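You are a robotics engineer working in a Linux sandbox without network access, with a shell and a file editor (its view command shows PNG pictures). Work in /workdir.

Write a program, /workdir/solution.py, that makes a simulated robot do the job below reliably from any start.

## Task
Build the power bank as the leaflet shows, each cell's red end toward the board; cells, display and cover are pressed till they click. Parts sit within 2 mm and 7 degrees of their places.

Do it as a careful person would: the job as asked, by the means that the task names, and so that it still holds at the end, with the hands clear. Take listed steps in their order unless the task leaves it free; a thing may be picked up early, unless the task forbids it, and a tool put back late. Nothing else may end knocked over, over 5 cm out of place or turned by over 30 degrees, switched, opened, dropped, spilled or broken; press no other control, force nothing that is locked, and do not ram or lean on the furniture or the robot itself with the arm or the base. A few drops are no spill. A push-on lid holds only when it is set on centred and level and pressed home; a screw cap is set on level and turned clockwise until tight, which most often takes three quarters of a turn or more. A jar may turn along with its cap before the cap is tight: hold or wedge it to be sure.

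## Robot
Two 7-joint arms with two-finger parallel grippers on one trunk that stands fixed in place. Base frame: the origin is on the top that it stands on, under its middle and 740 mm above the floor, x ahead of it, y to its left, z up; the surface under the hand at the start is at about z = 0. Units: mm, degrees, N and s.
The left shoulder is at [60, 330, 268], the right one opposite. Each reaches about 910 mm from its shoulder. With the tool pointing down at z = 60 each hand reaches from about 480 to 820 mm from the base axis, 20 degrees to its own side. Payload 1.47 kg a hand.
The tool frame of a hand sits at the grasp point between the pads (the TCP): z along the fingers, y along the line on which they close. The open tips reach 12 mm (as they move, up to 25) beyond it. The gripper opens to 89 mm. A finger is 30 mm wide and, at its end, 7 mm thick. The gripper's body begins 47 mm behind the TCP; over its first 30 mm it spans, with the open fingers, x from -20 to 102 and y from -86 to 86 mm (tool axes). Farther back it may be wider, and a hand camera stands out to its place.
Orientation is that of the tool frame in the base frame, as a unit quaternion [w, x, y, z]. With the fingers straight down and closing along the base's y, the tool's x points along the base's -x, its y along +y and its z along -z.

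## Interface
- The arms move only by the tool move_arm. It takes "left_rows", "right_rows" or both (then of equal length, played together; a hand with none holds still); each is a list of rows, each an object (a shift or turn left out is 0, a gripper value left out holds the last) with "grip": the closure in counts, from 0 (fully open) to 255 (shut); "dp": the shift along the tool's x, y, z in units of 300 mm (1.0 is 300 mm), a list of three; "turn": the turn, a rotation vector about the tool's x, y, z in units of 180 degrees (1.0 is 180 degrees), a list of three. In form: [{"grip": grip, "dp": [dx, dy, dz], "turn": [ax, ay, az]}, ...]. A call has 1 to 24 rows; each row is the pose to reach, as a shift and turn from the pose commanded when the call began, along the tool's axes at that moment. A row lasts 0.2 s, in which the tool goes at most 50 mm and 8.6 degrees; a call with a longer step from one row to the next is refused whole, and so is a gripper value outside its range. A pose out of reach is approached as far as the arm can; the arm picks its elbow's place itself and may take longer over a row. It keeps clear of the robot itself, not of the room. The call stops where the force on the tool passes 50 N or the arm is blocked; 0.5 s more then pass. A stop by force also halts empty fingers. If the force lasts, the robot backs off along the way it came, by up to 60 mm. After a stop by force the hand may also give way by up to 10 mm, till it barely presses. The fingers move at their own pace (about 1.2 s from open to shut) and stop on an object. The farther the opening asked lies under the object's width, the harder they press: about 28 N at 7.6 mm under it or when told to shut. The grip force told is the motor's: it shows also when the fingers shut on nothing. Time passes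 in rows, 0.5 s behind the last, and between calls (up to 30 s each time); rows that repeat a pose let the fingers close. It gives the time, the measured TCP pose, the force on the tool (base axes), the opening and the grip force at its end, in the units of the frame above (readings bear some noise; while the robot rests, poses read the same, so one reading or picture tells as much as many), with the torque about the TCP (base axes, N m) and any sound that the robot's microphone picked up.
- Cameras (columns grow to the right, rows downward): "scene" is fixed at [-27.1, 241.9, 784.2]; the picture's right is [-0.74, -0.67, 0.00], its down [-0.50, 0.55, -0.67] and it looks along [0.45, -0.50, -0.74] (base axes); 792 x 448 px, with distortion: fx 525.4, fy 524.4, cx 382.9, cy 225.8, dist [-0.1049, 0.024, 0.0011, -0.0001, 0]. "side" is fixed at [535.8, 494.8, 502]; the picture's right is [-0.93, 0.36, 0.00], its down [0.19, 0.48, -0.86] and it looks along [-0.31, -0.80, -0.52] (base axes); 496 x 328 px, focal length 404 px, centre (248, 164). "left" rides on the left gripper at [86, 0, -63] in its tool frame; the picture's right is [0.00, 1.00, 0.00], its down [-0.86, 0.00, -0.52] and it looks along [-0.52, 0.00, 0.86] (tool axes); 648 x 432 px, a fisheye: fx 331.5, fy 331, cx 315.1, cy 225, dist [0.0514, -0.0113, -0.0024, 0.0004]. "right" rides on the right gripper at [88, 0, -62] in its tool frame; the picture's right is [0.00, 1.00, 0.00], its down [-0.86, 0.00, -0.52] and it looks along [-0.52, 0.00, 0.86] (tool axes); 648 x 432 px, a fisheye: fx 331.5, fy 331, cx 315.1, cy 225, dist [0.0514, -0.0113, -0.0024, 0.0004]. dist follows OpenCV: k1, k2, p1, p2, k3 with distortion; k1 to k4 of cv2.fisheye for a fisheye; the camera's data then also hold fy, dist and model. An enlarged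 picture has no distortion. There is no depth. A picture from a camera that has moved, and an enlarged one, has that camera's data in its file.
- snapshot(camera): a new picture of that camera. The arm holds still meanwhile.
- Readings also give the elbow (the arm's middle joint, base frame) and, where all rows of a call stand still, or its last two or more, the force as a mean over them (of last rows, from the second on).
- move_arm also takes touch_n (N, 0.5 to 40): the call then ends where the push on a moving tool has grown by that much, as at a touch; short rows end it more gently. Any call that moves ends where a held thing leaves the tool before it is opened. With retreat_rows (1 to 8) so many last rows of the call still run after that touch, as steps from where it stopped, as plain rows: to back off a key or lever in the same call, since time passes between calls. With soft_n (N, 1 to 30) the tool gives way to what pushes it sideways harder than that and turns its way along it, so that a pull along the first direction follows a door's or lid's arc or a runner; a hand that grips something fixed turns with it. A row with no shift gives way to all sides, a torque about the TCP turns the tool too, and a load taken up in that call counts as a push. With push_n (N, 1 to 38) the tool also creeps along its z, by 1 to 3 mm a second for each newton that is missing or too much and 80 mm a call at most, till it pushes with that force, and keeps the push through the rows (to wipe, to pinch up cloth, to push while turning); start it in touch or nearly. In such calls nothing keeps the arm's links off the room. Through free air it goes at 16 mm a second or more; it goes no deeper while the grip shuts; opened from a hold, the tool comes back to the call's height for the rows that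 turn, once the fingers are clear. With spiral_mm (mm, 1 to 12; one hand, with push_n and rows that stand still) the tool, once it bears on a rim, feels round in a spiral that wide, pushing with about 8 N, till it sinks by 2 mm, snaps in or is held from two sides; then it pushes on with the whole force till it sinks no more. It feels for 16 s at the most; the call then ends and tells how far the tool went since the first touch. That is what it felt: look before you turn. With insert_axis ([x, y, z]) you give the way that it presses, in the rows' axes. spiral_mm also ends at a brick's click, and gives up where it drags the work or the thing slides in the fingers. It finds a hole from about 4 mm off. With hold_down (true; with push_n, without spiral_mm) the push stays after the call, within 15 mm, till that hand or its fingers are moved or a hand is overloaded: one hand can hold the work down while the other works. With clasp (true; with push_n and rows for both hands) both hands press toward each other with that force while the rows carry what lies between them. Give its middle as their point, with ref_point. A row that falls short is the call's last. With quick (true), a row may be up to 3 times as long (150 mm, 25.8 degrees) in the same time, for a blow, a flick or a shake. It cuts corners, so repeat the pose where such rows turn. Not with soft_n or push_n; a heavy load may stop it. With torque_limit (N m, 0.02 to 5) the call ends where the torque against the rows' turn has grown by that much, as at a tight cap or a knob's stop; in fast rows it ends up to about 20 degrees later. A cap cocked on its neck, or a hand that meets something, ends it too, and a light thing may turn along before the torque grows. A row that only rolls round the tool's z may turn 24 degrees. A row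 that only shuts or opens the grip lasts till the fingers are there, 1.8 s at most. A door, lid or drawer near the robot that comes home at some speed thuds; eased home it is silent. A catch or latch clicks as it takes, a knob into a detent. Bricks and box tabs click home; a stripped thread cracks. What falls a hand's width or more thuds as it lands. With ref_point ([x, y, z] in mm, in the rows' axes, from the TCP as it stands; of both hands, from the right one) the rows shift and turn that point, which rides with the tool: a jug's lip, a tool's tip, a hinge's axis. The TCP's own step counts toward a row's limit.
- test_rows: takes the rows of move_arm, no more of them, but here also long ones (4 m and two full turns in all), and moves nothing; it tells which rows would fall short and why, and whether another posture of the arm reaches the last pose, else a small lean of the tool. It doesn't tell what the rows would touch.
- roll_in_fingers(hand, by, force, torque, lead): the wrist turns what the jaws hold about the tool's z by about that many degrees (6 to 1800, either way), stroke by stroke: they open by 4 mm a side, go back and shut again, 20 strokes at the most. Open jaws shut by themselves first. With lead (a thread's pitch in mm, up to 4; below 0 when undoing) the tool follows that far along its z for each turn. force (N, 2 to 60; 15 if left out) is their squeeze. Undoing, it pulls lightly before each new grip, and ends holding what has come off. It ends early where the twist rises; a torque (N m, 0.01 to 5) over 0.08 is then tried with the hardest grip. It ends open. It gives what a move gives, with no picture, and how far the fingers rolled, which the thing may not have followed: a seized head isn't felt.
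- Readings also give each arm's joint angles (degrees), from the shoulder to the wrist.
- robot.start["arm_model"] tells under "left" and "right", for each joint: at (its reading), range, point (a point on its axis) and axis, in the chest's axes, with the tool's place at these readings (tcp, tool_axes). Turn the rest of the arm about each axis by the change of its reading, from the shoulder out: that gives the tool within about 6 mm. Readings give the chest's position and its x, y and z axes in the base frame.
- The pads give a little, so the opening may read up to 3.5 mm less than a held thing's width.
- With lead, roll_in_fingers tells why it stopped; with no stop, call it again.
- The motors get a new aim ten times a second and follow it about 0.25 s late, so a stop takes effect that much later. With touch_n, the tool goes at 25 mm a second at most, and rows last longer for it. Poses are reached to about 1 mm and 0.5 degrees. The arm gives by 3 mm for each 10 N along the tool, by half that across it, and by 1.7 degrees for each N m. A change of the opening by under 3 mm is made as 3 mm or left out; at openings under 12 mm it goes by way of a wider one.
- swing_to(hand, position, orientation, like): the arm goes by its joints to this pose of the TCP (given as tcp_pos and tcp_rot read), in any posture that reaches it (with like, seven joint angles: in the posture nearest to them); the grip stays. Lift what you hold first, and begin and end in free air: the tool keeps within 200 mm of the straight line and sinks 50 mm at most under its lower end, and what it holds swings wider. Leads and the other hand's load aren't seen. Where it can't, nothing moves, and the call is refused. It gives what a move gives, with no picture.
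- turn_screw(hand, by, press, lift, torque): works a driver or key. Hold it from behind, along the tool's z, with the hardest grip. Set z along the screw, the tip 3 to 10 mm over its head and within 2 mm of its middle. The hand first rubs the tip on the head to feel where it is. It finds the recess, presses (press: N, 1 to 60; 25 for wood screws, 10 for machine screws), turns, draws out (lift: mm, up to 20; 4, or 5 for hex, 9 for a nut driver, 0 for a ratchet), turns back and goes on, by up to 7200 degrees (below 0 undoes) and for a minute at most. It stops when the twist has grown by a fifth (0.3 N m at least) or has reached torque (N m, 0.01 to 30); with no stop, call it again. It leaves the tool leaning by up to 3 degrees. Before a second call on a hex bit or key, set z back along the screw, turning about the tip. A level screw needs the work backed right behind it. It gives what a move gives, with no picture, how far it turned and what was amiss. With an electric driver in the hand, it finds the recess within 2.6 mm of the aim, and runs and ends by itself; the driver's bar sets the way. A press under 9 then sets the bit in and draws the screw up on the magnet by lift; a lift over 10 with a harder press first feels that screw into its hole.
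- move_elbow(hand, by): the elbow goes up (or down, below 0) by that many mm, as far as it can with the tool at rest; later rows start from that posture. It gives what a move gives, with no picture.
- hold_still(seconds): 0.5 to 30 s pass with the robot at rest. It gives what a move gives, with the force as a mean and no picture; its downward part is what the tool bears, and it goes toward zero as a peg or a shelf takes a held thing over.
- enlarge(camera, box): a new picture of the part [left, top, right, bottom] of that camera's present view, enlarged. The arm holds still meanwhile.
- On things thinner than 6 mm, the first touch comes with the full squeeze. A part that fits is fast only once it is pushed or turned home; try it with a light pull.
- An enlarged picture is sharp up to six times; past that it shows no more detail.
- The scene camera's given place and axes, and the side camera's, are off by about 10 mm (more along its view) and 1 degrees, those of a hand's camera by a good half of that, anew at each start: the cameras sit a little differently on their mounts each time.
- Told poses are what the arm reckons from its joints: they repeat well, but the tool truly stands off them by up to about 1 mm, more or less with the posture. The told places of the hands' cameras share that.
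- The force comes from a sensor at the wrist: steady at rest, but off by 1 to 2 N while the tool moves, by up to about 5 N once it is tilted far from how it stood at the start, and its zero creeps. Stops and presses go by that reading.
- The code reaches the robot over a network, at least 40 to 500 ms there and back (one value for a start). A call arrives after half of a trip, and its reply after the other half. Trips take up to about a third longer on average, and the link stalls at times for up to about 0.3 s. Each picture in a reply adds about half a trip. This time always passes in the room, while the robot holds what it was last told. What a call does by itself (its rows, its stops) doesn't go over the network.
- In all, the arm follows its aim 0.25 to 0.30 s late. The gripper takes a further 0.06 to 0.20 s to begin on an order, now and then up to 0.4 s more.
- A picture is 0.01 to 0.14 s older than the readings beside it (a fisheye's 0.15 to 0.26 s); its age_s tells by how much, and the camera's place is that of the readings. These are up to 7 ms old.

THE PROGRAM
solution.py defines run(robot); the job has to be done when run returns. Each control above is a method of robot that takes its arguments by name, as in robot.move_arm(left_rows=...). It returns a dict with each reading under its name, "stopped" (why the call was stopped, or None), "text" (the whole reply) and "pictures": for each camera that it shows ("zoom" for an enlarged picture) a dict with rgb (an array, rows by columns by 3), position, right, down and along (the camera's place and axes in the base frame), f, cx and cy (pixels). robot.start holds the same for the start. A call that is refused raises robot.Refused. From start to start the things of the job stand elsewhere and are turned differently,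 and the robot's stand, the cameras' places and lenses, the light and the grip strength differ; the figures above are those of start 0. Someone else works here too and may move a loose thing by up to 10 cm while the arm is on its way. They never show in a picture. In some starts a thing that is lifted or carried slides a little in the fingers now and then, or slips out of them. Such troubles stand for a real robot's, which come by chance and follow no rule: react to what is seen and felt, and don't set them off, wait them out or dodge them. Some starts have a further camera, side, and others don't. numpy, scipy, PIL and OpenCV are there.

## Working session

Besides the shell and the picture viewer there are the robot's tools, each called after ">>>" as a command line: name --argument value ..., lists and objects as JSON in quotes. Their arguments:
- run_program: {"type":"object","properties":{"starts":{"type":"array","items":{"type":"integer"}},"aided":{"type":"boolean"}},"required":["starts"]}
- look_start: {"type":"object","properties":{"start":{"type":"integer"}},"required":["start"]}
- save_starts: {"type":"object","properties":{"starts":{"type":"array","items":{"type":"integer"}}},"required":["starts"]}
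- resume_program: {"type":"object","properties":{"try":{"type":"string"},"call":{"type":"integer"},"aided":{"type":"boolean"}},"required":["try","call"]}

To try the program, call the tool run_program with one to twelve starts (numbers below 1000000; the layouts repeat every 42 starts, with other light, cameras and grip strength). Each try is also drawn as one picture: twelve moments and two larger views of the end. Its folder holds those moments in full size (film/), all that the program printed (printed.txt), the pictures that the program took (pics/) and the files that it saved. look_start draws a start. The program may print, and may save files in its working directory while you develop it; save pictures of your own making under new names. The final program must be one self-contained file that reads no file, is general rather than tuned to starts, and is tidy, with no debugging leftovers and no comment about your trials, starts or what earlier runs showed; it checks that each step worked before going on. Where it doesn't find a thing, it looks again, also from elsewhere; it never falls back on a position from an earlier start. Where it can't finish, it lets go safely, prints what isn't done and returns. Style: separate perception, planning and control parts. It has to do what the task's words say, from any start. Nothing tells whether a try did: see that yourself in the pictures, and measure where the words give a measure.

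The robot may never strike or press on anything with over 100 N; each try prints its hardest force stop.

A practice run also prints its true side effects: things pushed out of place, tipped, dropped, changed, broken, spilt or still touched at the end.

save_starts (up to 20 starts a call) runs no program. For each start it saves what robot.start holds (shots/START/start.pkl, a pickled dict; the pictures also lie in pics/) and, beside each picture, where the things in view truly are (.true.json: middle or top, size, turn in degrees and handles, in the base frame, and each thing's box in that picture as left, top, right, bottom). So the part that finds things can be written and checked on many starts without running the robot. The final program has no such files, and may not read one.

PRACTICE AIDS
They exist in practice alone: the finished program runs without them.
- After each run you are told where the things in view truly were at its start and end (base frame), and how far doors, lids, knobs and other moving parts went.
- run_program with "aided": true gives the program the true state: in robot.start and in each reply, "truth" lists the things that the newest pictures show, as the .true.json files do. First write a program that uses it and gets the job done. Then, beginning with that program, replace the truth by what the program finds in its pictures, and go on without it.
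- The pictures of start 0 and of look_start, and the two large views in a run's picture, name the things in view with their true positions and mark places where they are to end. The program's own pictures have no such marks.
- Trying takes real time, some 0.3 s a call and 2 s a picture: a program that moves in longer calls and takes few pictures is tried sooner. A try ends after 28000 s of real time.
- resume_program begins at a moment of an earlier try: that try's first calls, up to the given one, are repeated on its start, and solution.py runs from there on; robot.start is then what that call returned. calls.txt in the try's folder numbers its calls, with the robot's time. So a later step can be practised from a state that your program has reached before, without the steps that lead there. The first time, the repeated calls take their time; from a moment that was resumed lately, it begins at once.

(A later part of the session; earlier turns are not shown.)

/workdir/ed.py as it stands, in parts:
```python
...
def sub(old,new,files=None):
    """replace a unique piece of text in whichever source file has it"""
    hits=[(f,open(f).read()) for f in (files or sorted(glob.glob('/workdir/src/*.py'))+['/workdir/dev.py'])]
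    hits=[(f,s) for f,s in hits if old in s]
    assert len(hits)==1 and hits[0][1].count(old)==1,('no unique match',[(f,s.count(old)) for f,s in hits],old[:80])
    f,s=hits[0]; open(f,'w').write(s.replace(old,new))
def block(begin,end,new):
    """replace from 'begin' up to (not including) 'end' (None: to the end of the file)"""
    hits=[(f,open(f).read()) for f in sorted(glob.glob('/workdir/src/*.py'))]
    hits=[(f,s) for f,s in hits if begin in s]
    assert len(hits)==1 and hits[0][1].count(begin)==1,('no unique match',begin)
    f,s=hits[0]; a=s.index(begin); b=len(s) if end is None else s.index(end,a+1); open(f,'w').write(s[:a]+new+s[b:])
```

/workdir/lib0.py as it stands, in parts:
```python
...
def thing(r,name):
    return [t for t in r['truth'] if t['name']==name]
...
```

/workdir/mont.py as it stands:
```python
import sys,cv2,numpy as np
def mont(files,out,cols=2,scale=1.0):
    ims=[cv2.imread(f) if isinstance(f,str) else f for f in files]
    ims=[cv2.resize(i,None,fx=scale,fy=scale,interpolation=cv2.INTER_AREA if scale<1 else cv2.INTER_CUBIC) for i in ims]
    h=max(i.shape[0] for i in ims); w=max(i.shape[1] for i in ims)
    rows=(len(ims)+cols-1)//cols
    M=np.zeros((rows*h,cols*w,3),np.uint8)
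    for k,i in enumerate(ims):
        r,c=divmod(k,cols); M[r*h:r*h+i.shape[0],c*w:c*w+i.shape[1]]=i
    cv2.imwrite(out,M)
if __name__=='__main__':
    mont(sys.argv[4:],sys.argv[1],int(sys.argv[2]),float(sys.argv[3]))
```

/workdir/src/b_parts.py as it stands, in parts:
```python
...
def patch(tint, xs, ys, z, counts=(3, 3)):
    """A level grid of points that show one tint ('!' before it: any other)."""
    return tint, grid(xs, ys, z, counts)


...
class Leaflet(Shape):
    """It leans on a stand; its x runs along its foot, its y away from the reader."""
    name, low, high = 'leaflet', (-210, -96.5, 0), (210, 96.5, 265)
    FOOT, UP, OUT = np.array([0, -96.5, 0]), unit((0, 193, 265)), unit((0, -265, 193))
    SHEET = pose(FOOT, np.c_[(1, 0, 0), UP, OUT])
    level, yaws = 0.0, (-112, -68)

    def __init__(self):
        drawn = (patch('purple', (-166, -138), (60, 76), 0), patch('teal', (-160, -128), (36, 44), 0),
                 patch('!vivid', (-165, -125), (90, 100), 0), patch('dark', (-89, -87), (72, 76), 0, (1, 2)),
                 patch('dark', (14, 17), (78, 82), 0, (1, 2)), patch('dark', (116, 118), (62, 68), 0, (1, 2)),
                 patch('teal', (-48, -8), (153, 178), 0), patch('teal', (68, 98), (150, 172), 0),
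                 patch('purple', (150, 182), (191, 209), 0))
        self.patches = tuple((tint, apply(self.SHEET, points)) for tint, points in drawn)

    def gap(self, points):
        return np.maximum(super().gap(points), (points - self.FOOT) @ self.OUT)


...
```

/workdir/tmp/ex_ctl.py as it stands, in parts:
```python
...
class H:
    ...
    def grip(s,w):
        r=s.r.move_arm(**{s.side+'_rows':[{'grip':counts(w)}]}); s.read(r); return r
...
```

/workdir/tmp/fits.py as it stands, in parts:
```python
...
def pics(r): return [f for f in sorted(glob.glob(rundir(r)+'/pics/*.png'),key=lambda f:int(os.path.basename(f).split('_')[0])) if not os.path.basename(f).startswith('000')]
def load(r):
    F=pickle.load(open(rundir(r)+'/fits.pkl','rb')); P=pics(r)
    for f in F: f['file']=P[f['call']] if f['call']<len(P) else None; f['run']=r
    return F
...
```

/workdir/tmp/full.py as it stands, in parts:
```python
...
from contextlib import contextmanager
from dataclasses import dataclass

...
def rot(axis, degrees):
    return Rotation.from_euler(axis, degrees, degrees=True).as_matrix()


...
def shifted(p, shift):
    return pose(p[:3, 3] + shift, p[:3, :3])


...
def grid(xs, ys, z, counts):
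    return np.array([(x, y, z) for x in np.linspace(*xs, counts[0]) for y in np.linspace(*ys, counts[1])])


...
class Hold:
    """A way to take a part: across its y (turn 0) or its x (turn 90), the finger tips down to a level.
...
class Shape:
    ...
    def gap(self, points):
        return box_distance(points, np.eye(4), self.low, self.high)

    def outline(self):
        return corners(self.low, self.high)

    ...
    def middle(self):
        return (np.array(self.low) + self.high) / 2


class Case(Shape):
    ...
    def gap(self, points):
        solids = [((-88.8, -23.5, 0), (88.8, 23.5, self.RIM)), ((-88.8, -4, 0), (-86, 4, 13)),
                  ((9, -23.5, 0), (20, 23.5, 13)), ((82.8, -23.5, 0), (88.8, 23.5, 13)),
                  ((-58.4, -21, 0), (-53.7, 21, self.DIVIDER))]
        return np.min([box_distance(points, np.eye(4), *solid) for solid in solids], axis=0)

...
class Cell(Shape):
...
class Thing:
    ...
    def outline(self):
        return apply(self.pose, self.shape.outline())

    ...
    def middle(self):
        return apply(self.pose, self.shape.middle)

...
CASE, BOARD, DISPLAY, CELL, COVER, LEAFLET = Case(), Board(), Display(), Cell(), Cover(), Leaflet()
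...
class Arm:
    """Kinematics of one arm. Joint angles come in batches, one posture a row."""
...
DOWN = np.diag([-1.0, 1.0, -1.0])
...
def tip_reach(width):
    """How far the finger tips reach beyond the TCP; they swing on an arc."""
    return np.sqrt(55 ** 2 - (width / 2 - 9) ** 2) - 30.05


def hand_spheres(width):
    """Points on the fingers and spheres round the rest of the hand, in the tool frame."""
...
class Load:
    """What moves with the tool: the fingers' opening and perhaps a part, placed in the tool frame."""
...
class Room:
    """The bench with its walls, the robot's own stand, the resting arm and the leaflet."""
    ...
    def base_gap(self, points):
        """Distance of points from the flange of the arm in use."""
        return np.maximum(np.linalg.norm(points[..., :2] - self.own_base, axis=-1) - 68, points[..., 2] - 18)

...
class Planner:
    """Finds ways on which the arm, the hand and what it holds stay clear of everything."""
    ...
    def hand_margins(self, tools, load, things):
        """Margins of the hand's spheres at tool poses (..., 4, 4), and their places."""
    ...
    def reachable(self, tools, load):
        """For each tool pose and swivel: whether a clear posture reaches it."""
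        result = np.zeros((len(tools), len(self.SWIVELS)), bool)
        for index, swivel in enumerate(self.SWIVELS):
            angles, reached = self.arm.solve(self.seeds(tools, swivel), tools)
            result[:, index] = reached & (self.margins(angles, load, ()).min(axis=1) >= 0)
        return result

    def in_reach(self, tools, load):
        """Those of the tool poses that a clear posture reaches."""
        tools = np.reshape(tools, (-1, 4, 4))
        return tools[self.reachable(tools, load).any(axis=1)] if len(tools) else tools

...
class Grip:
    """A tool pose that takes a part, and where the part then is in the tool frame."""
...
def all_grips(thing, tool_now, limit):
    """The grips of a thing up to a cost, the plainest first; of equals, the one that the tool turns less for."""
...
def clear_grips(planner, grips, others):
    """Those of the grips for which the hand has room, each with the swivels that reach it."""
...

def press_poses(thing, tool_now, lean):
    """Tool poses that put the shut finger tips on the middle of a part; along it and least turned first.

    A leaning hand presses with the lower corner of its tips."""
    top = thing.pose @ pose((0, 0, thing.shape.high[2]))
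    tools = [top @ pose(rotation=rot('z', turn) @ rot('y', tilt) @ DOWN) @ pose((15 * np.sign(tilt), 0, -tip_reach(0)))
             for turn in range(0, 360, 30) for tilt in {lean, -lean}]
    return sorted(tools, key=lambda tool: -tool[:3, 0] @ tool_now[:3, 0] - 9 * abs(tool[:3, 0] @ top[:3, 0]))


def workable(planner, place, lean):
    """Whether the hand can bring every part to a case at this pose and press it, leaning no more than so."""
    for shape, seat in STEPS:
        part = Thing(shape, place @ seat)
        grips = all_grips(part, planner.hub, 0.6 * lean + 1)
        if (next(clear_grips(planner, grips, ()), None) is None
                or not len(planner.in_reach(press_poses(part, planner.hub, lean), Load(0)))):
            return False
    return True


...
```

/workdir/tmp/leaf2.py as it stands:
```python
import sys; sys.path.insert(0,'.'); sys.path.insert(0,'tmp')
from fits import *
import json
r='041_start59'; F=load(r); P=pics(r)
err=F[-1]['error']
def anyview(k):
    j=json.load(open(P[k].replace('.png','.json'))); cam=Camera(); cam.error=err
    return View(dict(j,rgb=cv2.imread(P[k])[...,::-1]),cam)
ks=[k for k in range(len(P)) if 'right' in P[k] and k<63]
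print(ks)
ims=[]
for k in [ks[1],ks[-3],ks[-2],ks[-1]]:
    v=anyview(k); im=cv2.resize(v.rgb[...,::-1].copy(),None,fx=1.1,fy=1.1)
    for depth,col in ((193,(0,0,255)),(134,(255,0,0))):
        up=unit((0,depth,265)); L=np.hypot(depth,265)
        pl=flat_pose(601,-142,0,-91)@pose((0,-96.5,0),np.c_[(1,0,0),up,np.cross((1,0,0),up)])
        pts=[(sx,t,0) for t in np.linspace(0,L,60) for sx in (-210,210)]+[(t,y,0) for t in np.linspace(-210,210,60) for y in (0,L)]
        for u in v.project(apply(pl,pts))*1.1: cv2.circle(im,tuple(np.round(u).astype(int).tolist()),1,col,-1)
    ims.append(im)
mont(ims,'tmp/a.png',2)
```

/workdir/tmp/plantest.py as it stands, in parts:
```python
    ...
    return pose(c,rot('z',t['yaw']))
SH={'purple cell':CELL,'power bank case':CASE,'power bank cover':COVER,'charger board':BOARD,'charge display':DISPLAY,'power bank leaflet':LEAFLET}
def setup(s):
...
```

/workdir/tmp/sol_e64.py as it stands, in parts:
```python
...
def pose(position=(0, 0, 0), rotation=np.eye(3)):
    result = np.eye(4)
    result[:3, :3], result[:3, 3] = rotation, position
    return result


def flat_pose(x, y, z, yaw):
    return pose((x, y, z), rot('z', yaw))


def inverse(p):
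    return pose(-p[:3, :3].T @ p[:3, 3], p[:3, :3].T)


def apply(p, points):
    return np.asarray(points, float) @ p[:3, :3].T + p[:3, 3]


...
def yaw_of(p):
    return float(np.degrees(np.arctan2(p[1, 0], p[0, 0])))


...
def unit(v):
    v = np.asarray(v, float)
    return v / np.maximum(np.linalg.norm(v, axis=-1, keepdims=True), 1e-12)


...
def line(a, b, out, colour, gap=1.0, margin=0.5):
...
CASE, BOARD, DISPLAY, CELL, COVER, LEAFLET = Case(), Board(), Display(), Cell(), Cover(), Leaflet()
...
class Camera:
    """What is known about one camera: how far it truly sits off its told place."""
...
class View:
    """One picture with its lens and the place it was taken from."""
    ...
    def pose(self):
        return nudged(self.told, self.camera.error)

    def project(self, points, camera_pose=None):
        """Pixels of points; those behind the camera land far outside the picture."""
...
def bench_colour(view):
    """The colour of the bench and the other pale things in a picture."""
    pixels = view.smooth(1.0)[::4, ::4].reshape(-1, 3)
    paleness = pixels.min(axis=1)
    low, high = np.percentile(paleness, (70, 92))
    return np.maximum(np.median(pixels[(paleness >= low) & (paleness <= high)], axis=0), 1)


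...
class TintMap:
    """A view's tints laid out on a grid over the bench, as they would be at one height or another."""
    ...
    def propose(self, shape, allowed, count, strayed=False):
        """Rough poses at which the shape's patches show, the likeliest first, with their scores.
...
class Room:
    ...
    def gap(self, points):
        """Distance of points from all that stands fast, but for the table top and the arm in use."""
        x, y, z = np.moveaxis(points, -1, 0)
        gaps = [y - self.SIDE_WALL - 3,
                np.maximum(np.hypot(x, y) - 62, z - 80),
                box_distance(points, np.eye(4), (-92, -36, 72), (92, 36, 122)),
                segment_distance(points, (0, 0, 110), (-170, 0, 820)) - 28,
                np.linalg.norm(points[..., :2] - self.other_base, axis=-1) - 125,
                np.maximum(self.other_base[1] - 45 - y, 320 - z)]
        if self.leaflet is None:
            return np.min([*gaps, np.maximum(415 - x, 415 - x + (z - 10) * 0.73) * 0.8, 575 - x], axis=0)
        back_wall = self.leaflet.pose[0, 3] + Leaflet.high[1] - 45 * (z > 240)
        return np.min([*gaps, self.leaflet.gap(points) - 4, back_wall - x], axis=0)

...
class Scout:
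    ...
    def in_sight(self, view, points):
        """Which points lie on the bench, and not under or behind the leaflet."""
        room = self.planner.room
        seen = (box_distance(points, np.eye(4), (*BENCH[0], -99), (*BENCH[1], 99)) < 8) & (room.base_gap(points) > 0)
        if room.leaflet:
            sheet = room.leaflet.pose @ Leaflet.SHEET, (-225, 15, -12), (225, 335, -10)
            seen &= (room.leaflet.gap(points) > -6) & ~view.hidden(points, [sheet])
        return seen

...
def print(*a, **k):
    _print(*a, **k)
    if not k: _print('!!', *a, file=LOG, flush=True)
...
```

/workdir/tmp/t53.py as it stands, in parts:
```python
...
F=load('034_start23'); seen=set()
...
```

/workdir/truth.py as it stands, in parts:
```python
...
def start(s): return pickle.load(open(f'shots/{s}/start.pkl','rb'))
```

View /workdir/tmp/a.png

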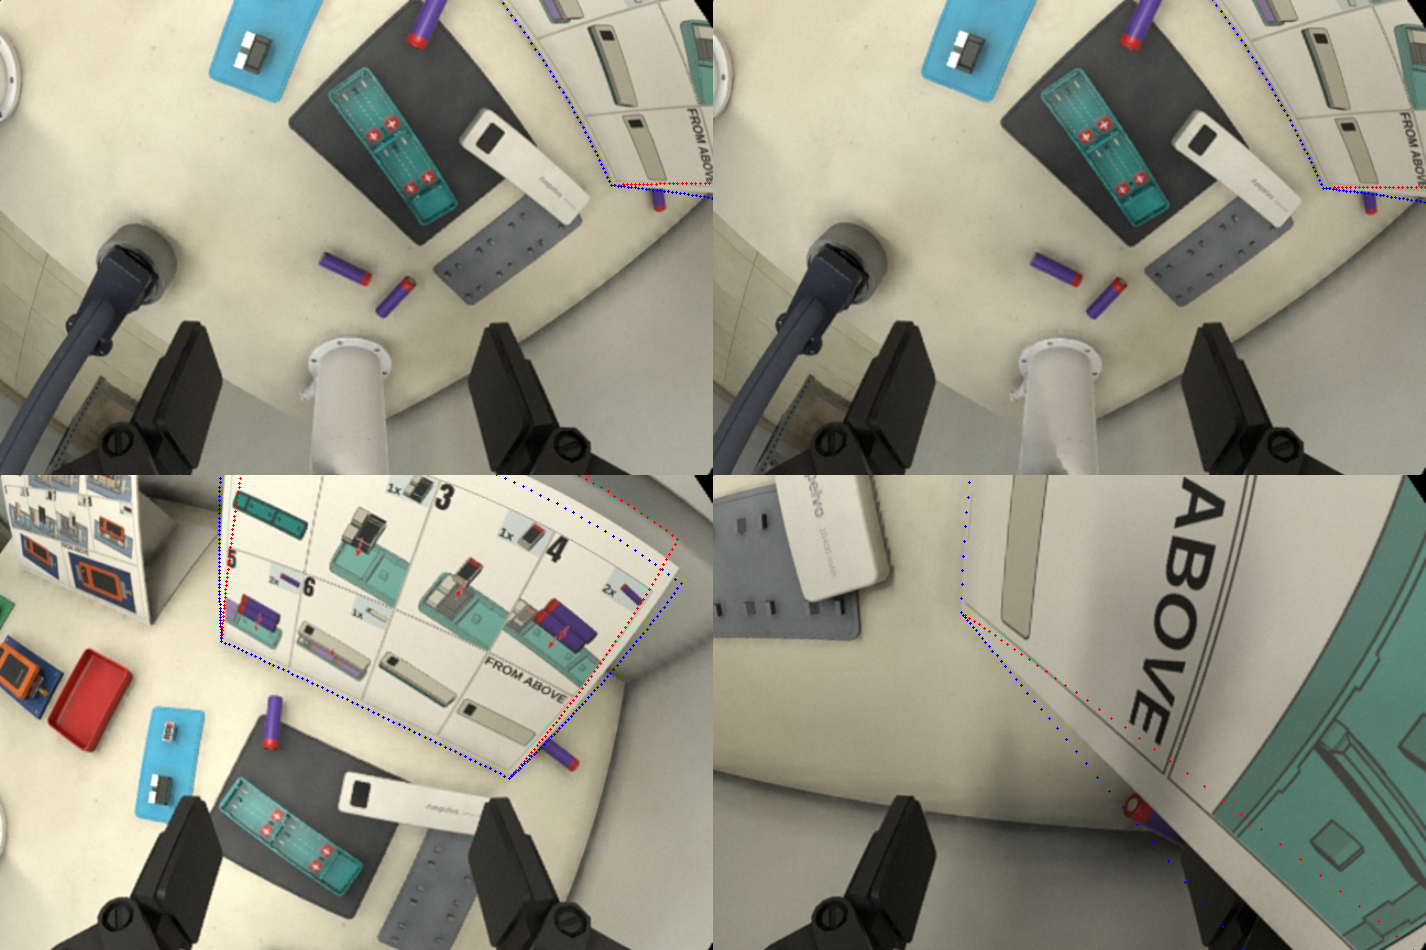

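```bash
cd /workdir && sed -i 's/((193,(0,0,255)),(134,(255,0,0)))/((153,(0,0,255)),)/; s/for k in \[ks\[1\],ks\[-3\],ks\[-2\],ks\[-1\]\]/for k in [ks[-2],ks[-1]]/' tmp/leaf2.py && python3 tmp/leaf2.py; grep -n "LEAFLET\|Leaflet\|leaflet" src/*.py | grep -v j_task | cut -c1-170; cat src/e_find.py | sed -n 20,110p
```

```text
[0, 2, 12, 22, 62]
src/a_head.py:9:  task         the leaflet's steps, each one checked
src/b_parts.py:420:class Leaflet(Shape):
src/b_parts.py:422:    name, low, high = 'leaflet', (-210, -96.5, 0), (210, 96.5, 265)
src/b_parts.py:459:CASE, BOARD, DISPLAY, CELL, COVER, LEAFLET = Case(), Board(), Display(), Cell(), Cover(), Leaflet()
src/b_parts.py:461:# The leaflet's steps: each part with its seat in the case.
src/g_plan.py:96:    """The bench with its walls, the robot's own stand, the resting arm and the leaflet."""
src/g_plan.py:101:        self.leaflet = None
src/g_plan.py:112:        if self.leaflet is None:
src/g_plan.py:114:        back_wall = self.leaflet.pose[0, 3] + Leaflet.high[1] - 45 * (z > 240)
src/g_plan.py:115:        return np.min([*gaps, self.leaflet.gap(points) - 4, back_wall - x], axis=0)
    maps = {'red': ramp(over(r, np.maximum(g, b)), 0.06, 0.2),
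            'purple': ramp(over(b, g), 0.08, 0.22) * ramp(over(r, g), -0.04, 0.04) * ramp(over(b, r), -0.05, 0.08),
            'teal': ramp(over(g, r), 0.06, 0.18) * ramp(over(b, g), 0.16, 0.1),
            'green': ramp(over(g, np.maximum(r, b)), 0.05, 0.11),
            'dark': ramp(np.maximum(np.maximum(r, g), b), 0.6, 0.38),
            'light': ramp(np.minimum(np.minimum(r, g), b), 0.45, 0.7)}
    maps['vivid'] = np.minimum(maps['red'] + maps['purple'] + maps['teal'], 1)
    # A small white thing is a little bluer than the bench, and lighter than what lies close round it.
    r, _, b = np.moveaxis(view.smooth(1.2) / bench, -1, 0)
    around = ndimage.grey_opening(b, int(20 * view.focal[0] / view.pose[2, 3]))
    maps['white'] = maps['light'] * ramp(over(b, r), 0.008, 0.02) * ramp(over(b, around), 0.02, 0.045)
    return maps


class TintMap:
    """A view's tints laid out on a grid over the bench, as they would be at one height or another."""
    STEP = 2.0
    GRID = np.stack(np.mgrid[BENCH[0][0] - 100:BENCH[1][0] + 100:STEP, BENCH[0][1] - 100:BENCH[1][1] + 100:STEP], -1)

    def __init__(self, view, bench):
        self.view, self.maps, self.layers = view, tints(view, bench), {}

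    def layer(self, tint, height):
        """A tint over the grid; where the view doesn't reach, it is neither there nor missing."""
        height = 4 * round(height / 4)
        if height not in self.layers:
            points = np.dstack([self.GRID, np.full(self.GRID.shape[:2], height)])
            pixels = self.view.project(points)
            seen = self.view.inside(pixels)
            seen[seen] = ~self.view.hidden(points[seen])
            columns, rows = np.moveaxis(np.where(seen[..., None], pixels + 0.5, 0).astype(int), -1, 0)
            self.layers[height] = seen, {name: values[rows, columns] for name, values in self.maps.items()}
        seen, layers = self.layers[height]
        return np.where(seen, 1 - layers[tint[1:]] if tint[0] == '!' else layers[tint], 0.4)

    def propose(self, shape, allowed, count, strayed=False):
        """Rough poses at which the shape's patches show, the likeliest first, with their scores.

        allowed(points) tells which places are worth a thought. A thing that has strayed may lie on any ground."""
        anchor = shape.patches[0][1].mean(axis=0)
        patches = [(self.layer(tint, shape.level + points[:, 2].mean()), points - anchor)
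                   for tint, points in shape.patches + shape.ground * (not strayed)]
        seeds = np.argwhere(patches[0][0] > 0.6)
        seeds = seeds[allowed(np.c_[self.GRID[tuple(seeds.T)], np.full(len(seeds), shape.level + anchor[2])])]
        reach = max(np.linalg.norm(points, axis=1).max() for _, points in patches)
        found = []
        for yaw in np.arange(*shape.yaws, min(10, np.degrees(1.7 * self.STEP / reach))):
            turn, cells, scores = rot('z', yaw), seeds, np.ones(len(seeds))
            for layer, points in patches:
                steps = np.round((points @ turn.T)[:, :2] / self.STEP).astype(int)
                shown = layer.take((cells @ (layer.shape[1], 1))[:, None] + steps @ (layer.shape[1], 1), mode='clip')
                scores = scores * (0.15 + 0.85 * shown.mean(axis=1))
                cells, scores = cells[scores > 0.2], scores[scores > 0.2]
            found.append(np.c_[self.GRID[tuple(cells.T)] - (turn @ anchor)[:2], np.full(len(cells), yaw), scores])
        found, result = np.concatenate(found), []
        while len(found) and len(result) < count:
            x, y, yaw, score = found[found[:, 3].argmax()]
            result.append((flat_pose(x, y, shape.level, yaw), score))
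            found = found[(np.linalg.norm(found[:, :2] - (x, y), axis=1) > max(12, 0.25 * reach))
                          | (np.abs(wrap(found[:, 2] - yaw)) > 45)]
        return result


class Ground:
    """Where the wide pictures have shown the bare bench, and where the dark mat."""

    def __init__(self):
        self.plain = np.zeros((2, *TintMap.GRID.shape[:2]), bool)

    def add(self, tint_map):
        self.plain |= [tint_map.layer('light', 0) > 0.7, tint_map.layer('dark', 0) > 0.45]

    def evenness(self, points):
        """The share of these points that lie on one of the two."""
        cells = np.round((points[:, :2] - TintMap.GRID[0, 0]) / TintMap.STEP).astype(int)
        return self.plain[:, cells[:, 0], cells[:, 1]].mean(axis=1).max() if len(points) else 1.0


def apart(points, things):
    """Which points lie neither over nor under any of the things."""
    gaps = [thing.gap(np.c_[points[:, :2], np.full(len(points), thing.middle[2])]) for thing in things]
    return np.min([np.full(len(points), np.inf), *gaps], axis=0) > 2


def on_top(view, shape, guess, things):
    """A guess brought nearer along the line of sight, until it lies on the solid things and not within them."""
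    solid, half = [thing for thing in things if thing.shape is not CASE], shape.middle[2] - shape.low[2]
    for place in (guess, *(grounded(view, shape, guess, height) for height in range(8, 25, 2))):
        if all(thing.gap(apply(place, shape.middle)) > half - 2 for thing in solid):
            return place
    return guess
```

View /workdir/tmp/a.png

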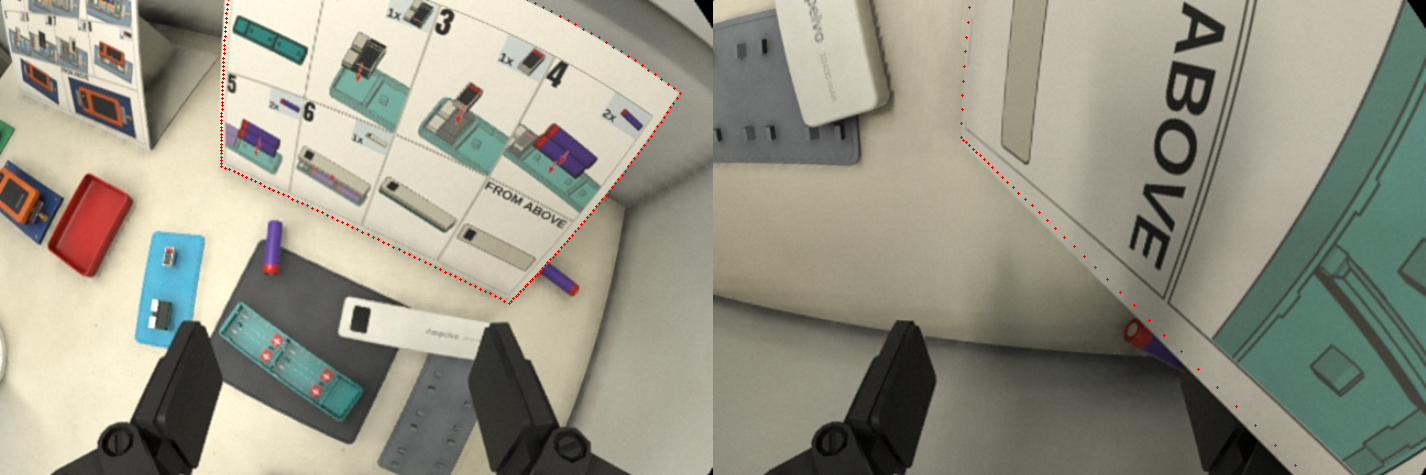

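```bash
cd /workdir && cat > tmp/leaf3.py <<'E'
import sys; sys.path.insert(0,'.'); sys.path.insert(0,'tmp')
from fits import *
import json
r='041_start59'; F=load(r); P=pics(r)
err=F[-1]['error']
def anyview(k):
    j=json.load(open(P[k].replace('.png','.json'))); cam=Camera(); cam.error=err
    return View(dict(j,rgb=cv2.imread(P[k])[...,::-1]),cam)
up=unit((0,150,265))
pl=flat_pose(601,-142,0,-91)@pose((0,-96.5,0),np.c_[(1,0,0),up,np.cross((1,0,0),up)])
v=anyview(22); K=2.5
X,Y=np.meshgrid(np.arange(-220,220,1/K),np.arange(315,-10,-1/K))
u=v.project(apply(pl,np.dstack([X,Y,0*X]))).astype(np.float32)
im=cv2.remap(v.rgb[...,::-1].copy(),u[...,0],u[...,1],cv2.INTER_CUBIC)
for x in range(-200,201,50): cv2.line(im,(int((x+220)*K),0),(int((x+220)*K),8),(0,0,255)); cv2.putText(im,str(x),(int((x+220)*K)-12,22),0,0.45,(0,0,255))
for y in range(0,301,25): cv2.line(im,(0,int((315-y)*K)),(8,int((315-y)*K)),(0,0,255)); cv2.putText(im,str(y),(9,int((315-y)*K)+4),0,0.45,(0,0,255))
# old patches as seen from this eye
old=flat_pose(601,-142,0,-91)
for tint,pts in LEAFLET.patches:
    W=apply(old,pts); e=v.pose[:3,3]; n=pl[:3,2]
    t=((pl[:3,3]-e)@n)/((W-e)@n); Q=apply(inverse(pl),e+t[:,None]*(W-e))
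    print(tint,Q[:,:2].min(0),Q[:,:2].max(0))
    for x,y,_ in Q: cv2.circle(im,(int((x+220)*K),int((315-y)*K)),3,(0,255,255),-1)
cv2.imwrite('tmp/a.png',im)
E
python3 tmp/leaf3.py; ls tmp/*leaf* tmp/*lf* 2>/dev/null
```

```text
purple [-161.62   65.02] [-133.22   81.9 ]
teal [-157.43   39.34] [-125.36   47.95]
!vivid [-158.53   96.52] [-119.21  106.87]
dark [-85.69  77.7 ] [-85.51  81.9 ]
dark [14.79 84.  ] [14.83 88.18]
dark [114.27  67.14] [114.42  73.48]
teal [-43.29 160.58] [ -4.95 185.25]
teal [ 66.56 157.59] [ 95.21 179.37]
purple [142.58 197.92] [173.14 215.28]
tmp/leaf.py
tmp/leaf1.py
tmp/leaf2.py
tmp/leaf3.py
```

View /workdir/tmp/a.png

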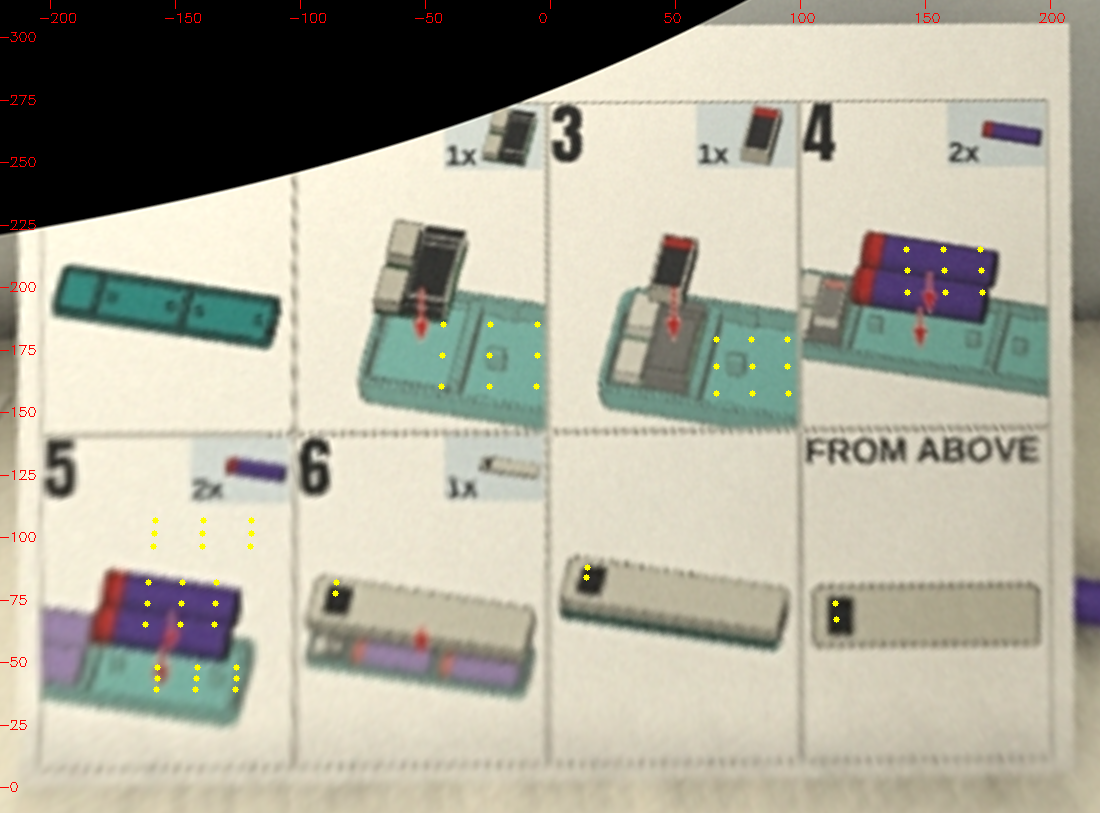

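```bash
cd /workdir && cp -r src tmp/src_e64 && cat > tmp/e65.py <<'E'
from ed import *
sub("""np.array([0, -96.5, 0]), unit((0, 193, 265)), unit((0, -265, 193))""","""np.array([0, -96.5, 0]), unit((0, 150, 265)), unit((0, -265, 150))""")
block("        drawn = (patch('purple', (-166","        self.patches = tuple((tint, apply(self.SHEET","""        drawn = (patch('purple', (-164, -132), (60, 77), 0), patch('teal', (-150, -124), (36, 45), 0),
                 patch('!vivid', (-160, -120), (96, 106), 0), patch('dark', (-85, -83), (73, 78), 0, (1, 2)),
                 patch('dark', (17, 19), (81, 86), 0, (1, 2)), patch('dark', (117, 118), (65, 72), 0, (1, 2)),
                 patch('teal', (-40, -6), (156, 182), 0), patch('teal', (68, 96), (155, 178), 0),
                 patch('purple', (140, 172), (194, 212), 0))
""")
sub("(-225, 15, -12), (225, 335, -10)","(-215, 15, -8), (215, 310, -6)")
sub("np.maximum(415 - x, 415 - x + (z - 10) * 0.73) * 0.8, 575 - x","(415 - x + np.maximum(z, 0) * 0.57) * 0.87, 575 - x")
E
cat ed.py; PYTHONPATH=. python3 tmp/e65.py; sh build.sh; sed -n 420,438p src/b_parts.py
cat > tmp/leaf4.py <<'E'
import sys; sys.path.insert(0,'.'); sys.path.insert(0,'tmp')
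from fits import *
import json
out=[]
for r in sorted(glob.glob('runs/039*')+glob.glob('runs/041*')+glob.glob('runs/036*')):
    s=int(r.split('start')[1])%42
    tj=glob.glob('shots/%d/**/*.true.json'%s,recursive=True)
    T=[t for f in tj for j in [json.load(open(f))] for t in (j if isinstance(j,list) else j.get('things',j)) if t['name']=='power bank leaflet']
    if not T: continue
    F=load(r); P=pics(r); err=F[-1]['error']; line=''
    for k in [k for k in range(len(P)) if 'right' in P[k] and 8<k<30][:3]:
        j=json.load(open(P[k].replace('.png','.json'))); cam=Camera(); cam.error=err
        v=View(dict(j,rgb=cv2.imread(P[k])[...,::-1]),cam)
        for pl,sc in TintMap(v,bench_colour(v)).propose(LEAFLET,lambda p:p[:,0]>400,1):
            line+='  p%d %.2f (%.0f %.0f %.1f)'%(k,sc,*(pl[:2,3]-T[0]['centre'][:2]),yaw_of(pl)-T[0]['yaw'])
    print(r[5:],line,flush=True)
E
OMP_NUM_THREADS=1 python3 tmp/leaf4.py
```

```text
import glob
def sub(old,new,files=None):
    """replace a unique piece of text in whichever source file has it"""
    hits=[(f,open(f).read()) for f in (files or sorted(glob.glob('/workdir/src/*.py'))+['/workdir/dev.py'])]
    hits=[(f,s) for f,s in hits if old in s]
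    assert len(hits)==1 and hits[0][1].count(old)==1,('no unique match',[(f,s.count(old)) for f,s in hits],old[:80])
    f,s=hits[0]; open(f,'w').write(s.replace(old,new))
def block(begin,end,new):
    """replace from 'begin' up to (not including) 'end' (None: to the end of the file)"""
    hits=[(f,open(f).read()) for f in sorted(glob.glob('/workdir/src/*.py'))]
    hits=[(f,s) for f,s in hits if begin in s]
    assert len(hits)==1 and hits[0][1].count(begin)==1,('no unique match',begin)
    f,s=hits[0]; a=s.index(begin); b=len(s) if end is None else s.index(end,a+1); open(f,'w').write(s[:a]+new+s[b:])
class Leaflet(Shape):
    """It leans on a stand; its x runs along its foot, its y away from the reader."""
    name, low, high = 'leaflet', (-210, -96.5, 0), (210, 96.5, 265)
    FOOT, UP, OUT = np.array([0, -96.5, 0]), unit((0, 150, 265)), unit((0, -265, 150))
    SHEET = pose(FOOT, np.c_[(1, 0, 0), UP, OUT])
    level, yaws = 0.0, (-112, -68)

    def __init__(self):
        drawn = (patch('purple', (-164, -132), (60, 77), 0), patch('teal', (-150, -124), (36, 45), 0),
                 patch('!vivid', (-160, -120), (96, 106), 0), patch('dark', (-85, -83), (73, 78), 0, (1, 2)),
                 patch('dark', (17, 19), (81, 86), 0, (1, 2)), patch('dark', (117, 118), (65, 72), 0, (1, 2)),
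                 patch('teal', (-40, -6), (156, 182), 0), patch('teal', (68, 96), (155, 178), 0),
                 patch('purple', (140, 172), (194, 212), 0))
        self.patches = tuple((tint, apply(self.SHEET, points)) for tint, points in drawn)

    def gap(self, points):
        return np.maximum(super().gap(points), (points - self.FOOT) @ self.OUT)


036_start0   p20 0.80 (3 -2 -1.3)
036_start16   p25 0.71 (0 -1 0.1)
036_start17   p21 0.66 (-1 -1 0.1)
036_start25   p23 0.76 (1 2 -1.0)
036_start29   p19 0.72 (-1 -2 -1.7)
036_start44   p24 0.82 (2 0 -1.4)
036_start6 
036_start9   p24 0.78 (-1 1 -1.4)
039_start45   p21 0.79 (-0 1 -1.4)
039_start46   p22 0.74 (0 -1 -0.7)
039_start47   p20 0.80 (-3 1 -1.4)
039_start49   p24 0.71 (2 -2 -0.9)
039_start51   p26 0.59 (-2 0 -0.9)
039_start53   p18 0.72 (1 2 -1.0)
039_start54   p26 0.77 (-1 2 -1.4)
039_start55   p22 0.68 (4 1 -0.7)
041_start57   p18 0.74 (2 0 -0.9)
041_start58   p21 0.66 (0 1 0.1)
041_start59   p22 0.73 (2 0 -0.4)
041_start60   p20 0.79 (1 2 -1.8)
041_start61   p20 0.73 (-2 2 -1.1)
041_start62   p21 0.80 (0 0 -1.9)
041_start63   p20 0.79 (0 0 -0.8)
041_start64   p20 0.76 (3 -0 -0.2)
```

```bash
cd /workdir && cat > tmp/corner.py <<'E'
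import sys; sys.path.insert(0,'.'); sys.path.insert(0,'tmp')
from full import *
import pickle,time
np.set_printoptions(precision=1,suppress=True,linewidth=200)
st=pickle.load(open('shots/17/start.pkl','rb'))
arm,left=Arm(st,'right'),Arm(st,'left')
P=Planner(arm,Room(arm.shoulder,left.shoulder)); P.room.leaflet=Thing(LEAFLET,flat_pose(601,-142,0,-91))
cell=Thing(CELL,flat_pose(640.3,-475,9.2,-28.8))
G=all_grips(cell,P.hub,np.inf); print(len(G))
M=np.array([P.hand_margins(g.tool,Load(g.opening),())[0] for g in G])
m=M.min(axis=1); o=np.argsort(-m)[:10]
for i in o:
    g=G[i]; print('%.1f'%m[i],hand_spheres(g.opening)[M[i].argmin()],'cost',g.cost,g.opening,g.tool[:3,3],g.tool[:3,2],g.tool[:3,0],P.reachable(g.tool[None],Load(g.opening)))
print((m>=0).sum(), len(list(clear_grips(P,G,()))))
E
OMP_NUM_THREADS=1 python3 tmp/corner.py
```

```text
5588
0.1 [-15.  -18.9  24.9   0. ] cost 59.2 23.799999999999997 [ 613.3 -456.7   31.1] [ 0.6 -0.4 -0.6] [ 0.6 -0.2  0.8] [[ True  True False  True False]]
-0.5 [  0.   49.9 -45.7  18. ] cost 52.2 29.4 [ 613.3 -456.7   31.1] [ 0.6 -0.4 -0.6] [ 0.6 -0.2  0.8] [[False False False False False]]
-1.4 [-15.  -18.9  24.9   0. ] cost 54.2 23.799999999999997 [ 613.2 -456.8   29.6] [ 0.6 -0.4 -0.6] [ 0.6 -0.2  0.8] [[False False False False False]]
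-1.7 [-15.  -21.7  24.7   0. ] cost 47.2 29.4 [ 613.2 -456.8   29.6] [ 0.6 -0.4 -0.6] [ 0.6 -0.2  0.8] [[False False False False False]]
-2.9 [  0.   47.8 -43.9  18. ] cost 56.4 23.799999999999997 [ 619.5 -460.    31.1] [ 0.6 -0.4 -0.6] [ 0.6 -0.2  0.8] [[False False False False False]]
-3.1 [  0.   47.8 -43.9  18. ] cost 51.4 23.799999999999997 [ 619.4 -460.2   29.6] [ 0.6 -0.4 -0.6] [ 0.6 -0.2  0.8] [[False False False False False]]
-3.9 [  0.   49.9 -45.7  18. ] cost 49.4 29.4 [ 619.5 -460.    31.1] [ 0.6 -0.4 -0.6] [ 0.6 -0.2  0.8] [[False False False False False]]
-4.0 [  0.   49.9 -45.7  18. ] cost 44.4 29.4 [ 619.4 -460.2   29.6] [ 0.6 -0.4 -0.6] [ 0.6 -0.2  0.8] [[False False False False False]]
-4.5 [   0.    0. -172.   55.] cost 53.2 23.799999999999997 [ 617.7 -458.9   32.3] [ 0.5 -0.4 -0.8] [-0.7  0.3 -0.6] [[False False False False False]]
-4.5 [   0.    0. -172.   55.] cost 53.2 23.799999999999997 [ 617.7 -458.9   32.3] [ 0.5 -0.4 -0.8] [ 0.7 -0.3  0.6] [[False False False False False]]
1 1
```

```bash
cd /workdir && cat > tmp/corner2.py <<'E'
import sys; sys.path.insert(0,'.'); sys.path.insert(0,'tmp')
from full import *
import pickle,time
np.set_printoptions(precision=0,suppress=True,linewidth=200)
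st=pickle.load(open('shots/17/start.pkl','rb'))
arm,left=Arm(st,'right'),Arm(st,'left')
P=Planner(arm,Room(arm.shoulder,left.shoulder)); P.room.leaflet=Thing(LEAFLET,flat_pose(601,-142,0,-91))
base=Cell.holds
V={'base':base,
   'p70':(*base,Hold(0,18.4,(-4.5,-3.0),(0,12,-12,23,-23),(0,8,-8,15,-15),pitch=70,cost=30)),
   'skewroll':(*base,Hold(0,18.4,(-4.5,-3.0),(12,-12,23,-23),(8,-8,15,-15),skews=(12,-12,24,-24),pitch=70,cost=30)),
   'both':(*base,Hold(0,18.4,(-4.5,-3.0),(12,-12,23,-23),(0,8,-8,15,-15),skews=(0,12,-12,24,-24),pitch=70,cost=30))}
I=np.eye(4); GR={}
for k,h in V.items():
    Cell.holds=h; GR[k]=all_grips(Thing(CELL,I),P.hub,np.inf)
rng=np.random.default_rng(1); res={k:[] for k in V}; poses=[]
while len(poses)<int(sys.argv[1]):
    p=flat_pose(rng.uniform(130,660),rng.uniform(-491,-380),9.2,rng.uniform(-90,90)); t=Thing(CELL,p); o=t.outline()
    if rng.random()<0.4: p[1,3]-=o[:,1].min()+499.5; o=t.outline()
    if o[:,1].min()<-500 or P.room.leaflet.gap(o).min()<0 or P.room.base_gap(o).min()<0: continue
    poses.append(p); line=''
    for k in V:
        if k!='base' and res['base'][-1]: res[k].append(True); continue
        G=[Grip(g.hold,p@g.tool,g.place,g.opening,g.cost) for g in GR[k]]
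        res[k].append(len(list(itertools.islice(clear_grips(P,G,()),3)))>=3)
    if not res['base'][-1]: print(p[:2,3],round(yaw_of(p)),[k for k in V if res[k][-1]],flush=True)
print({k:(len(GR[k]),np.mean(v)) for k,v in res.items()})
E
OMP_NUM_THREADS=1 timeout 550 python3 tmp/corner2.py 100
```

```text
[ 201. -468.] -53 []
[ 640. -486.] 7 []
[ 215. -489.] 3 []
[ 151. -486.] -7 []
[ 583. -395.] 68 []
[ 604. -482.] 16 []
[ 571. -467.] 59 []
[ 559. -486.] 8 []
[ 658. -470.] -44 []
[ 645. -405.] 52 ['skewroll', 'both']
[ 171. -468.] -52 []
[ 139. -466.] 85 []
[ 139. -467.] 90 []
[ 586. -481.] 18 []
[ 206. -471.] -40 []
[ 523. -480.] 19 []
[ 621. -466.] -69 []
[ 329. -490.] 0 []
[ 620. -417.] -61 []
[ 632. -477.] 26 []
[ 656. -466.] 66 []
[ 203. -483.] 13 []
{'base': (5588, np.float64(0.78)), 'p70': (8588, np.float64(0.78)), 'skewroll': (13268, np.float64(0.79)), 'both': (17588, np.float64(0.79))}
```

```bash
cd /workdir && grep -n "^def \|^class " src/a_head.py | tr '\n' ' '; cat > tmp/e66.py <<'E'
from ed import *
sub("""        return np.maximum(super().gap(points), (points - self.FOOT) @ self.OUT)
""","""        beside = np.abs(points[..., 0]) - self.high[0]
        before = np.maximum(super().gap(points * (0, 1, 1)), (points - self.FOOT) @ self.OUT)
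        return np.where((beside > 0) & (before > 0), np.hypot(beside, before), np.maximum(beside, before))
""")
sub("self.leaflet.gap(points) - 4,","self.leaflet.gap(points) - 6,")
block("def press_poses(thing, tool_now, lean):","def workable(",'''def tip_poses(spot, leans):
    """Tool poses that put the shut finger tips on a spot: with each pitch and roll, their lowest edge."""
    return [spot @ pose(rotation=rot('z', turn) @ rot('y', pitch) @ rot('x', roll) @ DOWN)
            @ pose((15 * np.sign(pitch), 7 * np.sign(roll), -tip_reach(0)))
            for pitch, roll in leans for turn in range(0, 360, 30)]


def press_poses(thing, tool_now, lean):
    """Tool poses that press on the middle of a part; along it and least turned first."""
    top = thing.pose @ pose((0, 0, thing.shape.high[2]))
    return sorted(tip_poses(top, {(lean, 0), (-lean, 0)}),
                  key=lambda tool: -tool[:3, 0] @ tool_now[:3, 0] - 9 * abs(tool[:3, 0] @ top[:3, 0]))


def shoves(planner, thing, others):
    """Ways to move a thing with the shut finger tips to where it has a good grip; the shortest first.

    Each is a shift and the tool poses that it may begin from: behind the thing, or else bearing on its top."""
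    shape, shut = thing.shape, Load(0)
    leans = sorted(itertools.product((0, 20, -20, 40, -40), (0, 12, -12, 25, -25)), key=np.linalg.norm)
    tips = np.array(tip_poses(flat_pose(0, 0, 0, yaw_of(thing.pose)), leans))
    body = apply(thing.pose, grid(*np.c_[shape.low, shape.high][:2], shape.middle[2], (7, 5)))
    places = [grip for grip in all_grips(thing, planner.hub, 45) if grip.opening > grip.hold.width + 10]

    def clear(tools, things):
        return planner.hand_margins(tools, shut, things)[0].min(axis=-1) >= 0

    for length, heading in itertools.product((4, 7, 11, 17, 30, 60, 100, 150), range(0, 360, 30)):
        way = rot('z', heading + yaw_of(thing.pose))[:, 0]
        swept = body + np.linspace(0, length, 9)[:, None, None] * way
        gaps = np.min([planner.room.gap(swept), *(other.gap(swept) for other in others)], axis=(0, 2))
        moved = [replace(grip, tool=shifted(grip.tool, length * way)) for grip in places]
        if gaps.min() < min(gaps[0], 0) - 0.5 or next(clear_grips(planner, moved, others), None) is None:
            continue
        rear = np.r_[thing.middle[:2], thing.outline()[:, 2].min() + 6] - np.max((thing.middle - body) @ way) * way
        for spot, lead in (*((rear - lead * way, lead) for lead in (10, 18, 26)), ((*thing.middle[:2], thing.top + 2), 0)):
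            tools, shift = pose(spot) @ tips, (length + max(lead - 8, 0)) * way
            tools = tools[clear(tools, (thing, *others))]
            for share in (0.25, 0.5, 0.75, 1):
                tools = tools[clear(pose(share * shift) @ tools, others)]
            tools = planner.in_reach(tools[:60], shut)
            if len(tools):
                yield shift, tools[:8]


''')
sub("from dataclasses import dataclass","from dataclasses import dataclass, replace")
E
PYTHONPATH=. python3 tmp/e66.py; sh build.sh; sed -n 20,75p src/a_head.py | grep -A6 "def pose\|def shifted\|def box_distance"; grep -A8 "def box_distance" src/a_head.py
cat > tmp/corner3.py <<'E'
import sys; sys.path.insert(0,'.'); sys.path.insert(0,'tmp')
from full import *
import pickle,time
np.set_printoptions(precision=1,suppress=True,linewidth=200)
st=pickle.load(open('shots/17/start.pkl','rb'))
arm,left=Arm(st,'right'),Arm(st,'left')
P=Planner(arm,Room(arm.shoulder,left.shoulder)); P.room.leaflet=Thing(LEAFLET,flat_pose(601,-142,0,-91))
T=tip_poses(np.eye(4),[(20,12),(-20,-12),(20,-12)]); S=hand_spheres(0); print([apply(t,S[S[:,3]==0,:3])[:,2].min().round(2) for t in T[::12]])
for x,y,a in [(640.3,-475,-29),(201,-468,-53),(640,-486,7),(215,-489,3),(151,-486,-7),(583,-395,68),(604,-482,16),(571,-467,59),(559,-486,8),(658,-470,-44),(171,-468,-52),(139,-466,85),(586,-481,18),(206,-471,-40),(523,-480,19),(621,-466,-69),(329,-490,0),(620,-417,-61),(632,-477,26),(656,-466,66)]:
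    c=Thing(CELL,flat_pose(x,y,9.2,a)); t=time.time()
    n=len(list(itertools.islice(clear_grips(P,all_grips(c,P.hub,np.inf),()),3)))
    r=next(shoves(P,c,()),None)
    print(x,y,a,'grips',n,r and (r[0],r[1][0][:3,3],r[1][0][:3,2],len(r[1])),'%.1fs'%(time.time()-t),flush=True)
E
OMP_NUM_THREADS=1 timeout 550 python3 tmp/corner3.py
```

```text
28:def rot(axis, degrees): 32:def rotvec(vector): 36:def turn_of(matrix): 40:def pose(position=(0, 0, 0), rotation=np.eye(3)): 46:def flat_pose(x, y, z, yaw): 50:def inverse(p): 54:def apply(p, points): 58:def shifted(p, shift): 62:def raised(p, height): 66:def nudged(p, step): 71:def difference(a, b): 77:def distance(a, b): 81:def angle_between(a, b): 85:def near(a, b, limit): 90:def yaw_of(p): 94:def tilt_of(p): 98:def wrap(degrees): 102:def unit(v): 107:def corners(low, high): 111:def box_distance(points, frame, low, high): 118:def segment_distance(points, a, b): def pose(position=(0, 0, 0), rotation=np.eye(3)):
    result = np.eye(4)
    result[:3, :3], result[:3, 3] = rotation, position
    return result


def flat_pose(x, y, z, yaw):
--
def shifted(p, shift):
    return pose(p[:3, 3] + shift, p[:3, :3])


def raised(p, height):
    return shifted(p, (0, 0, height))

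def box_distance(points, frame, low, high):
    """Signed distance of points from a box given in a frame."""
    local = apply(inverse(frame), points)
    out = np.maximum(np.asarray(low) - local, local - np.asarray(high))
    return np.linalg.norm(np.maximum(out, 0), axis=-1) + np.minimum(out.max(axis=-1), 0)


def segment_distance(points, a, b):
    a, b = np.asarray(a, float), np.asarray(b, float)
[np.float64(0.0), np.float64(0.0), np.float64(0.0)]
640.3 -475 -29 grips 1 None 4.5s
201 -468 -53 grips 0 (array([ 6.6, 15.6,  0. ]), array([ 205.8, -466.6,   49.3]), array([-0.4, -0.5, -0.7]), 4) 2.5s
640 -486 7 grips 0 None 4.2s
215 -489 3 grips 0 None 8.2s
151 -486 -7 grips 0 None 7.2s
583 -395 68 grips 0 None 5.0s
604 -482 16 grips 0 None 4.2s
571 -467 59 grips 0 (array([-51.4,  30.9,   0. ]), array([ 566.1, -466.2,   49.3]), array([ 0.4, -0.5, -0.7]), 2) 3.2s
559 -486 8 grips 0 None 4.0s
658 -470 -44 grips 2 None 3.2s
171 -468 -52 grips 0 (array([ 6.4, 15.8,  0. ]), array([ 175.8, -466.6,   49.3]), array([-0.4, -0.6, -0.7]), 3) 2.1s
139 -466 85 grips 0 (array([90.6, 42.3,  0. ]), array([ 140.2, -461.1,   49.3]), array([-0.5, -0.4, -0.7]), 1) 6.3s
586 -481 18 grips 0 None 4.2s
206 -471 -40 grips 0 (array([7.1, 8.4, 0. ]), array([ 208.6, -467.9,   48.6]), array([-0.4, -0.5, -0.8]), 5) 1.7s
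523 -480 19 grips 0 None 5.4s
621 -466 -69 grips 2 None 3.7s
329 -490 0 grips 3 None 7.9s
620 -417 -61 grips 1 (array([-32. ,   0.6,   0. ]), array([ 660. , -417.7,   33.9]), array([ 0.3, -0. , -0.9]), 3) 4.1s
632 -477 26 grips 0 None 4.0s
656 -466 66 grips 0 None 3.3s
```

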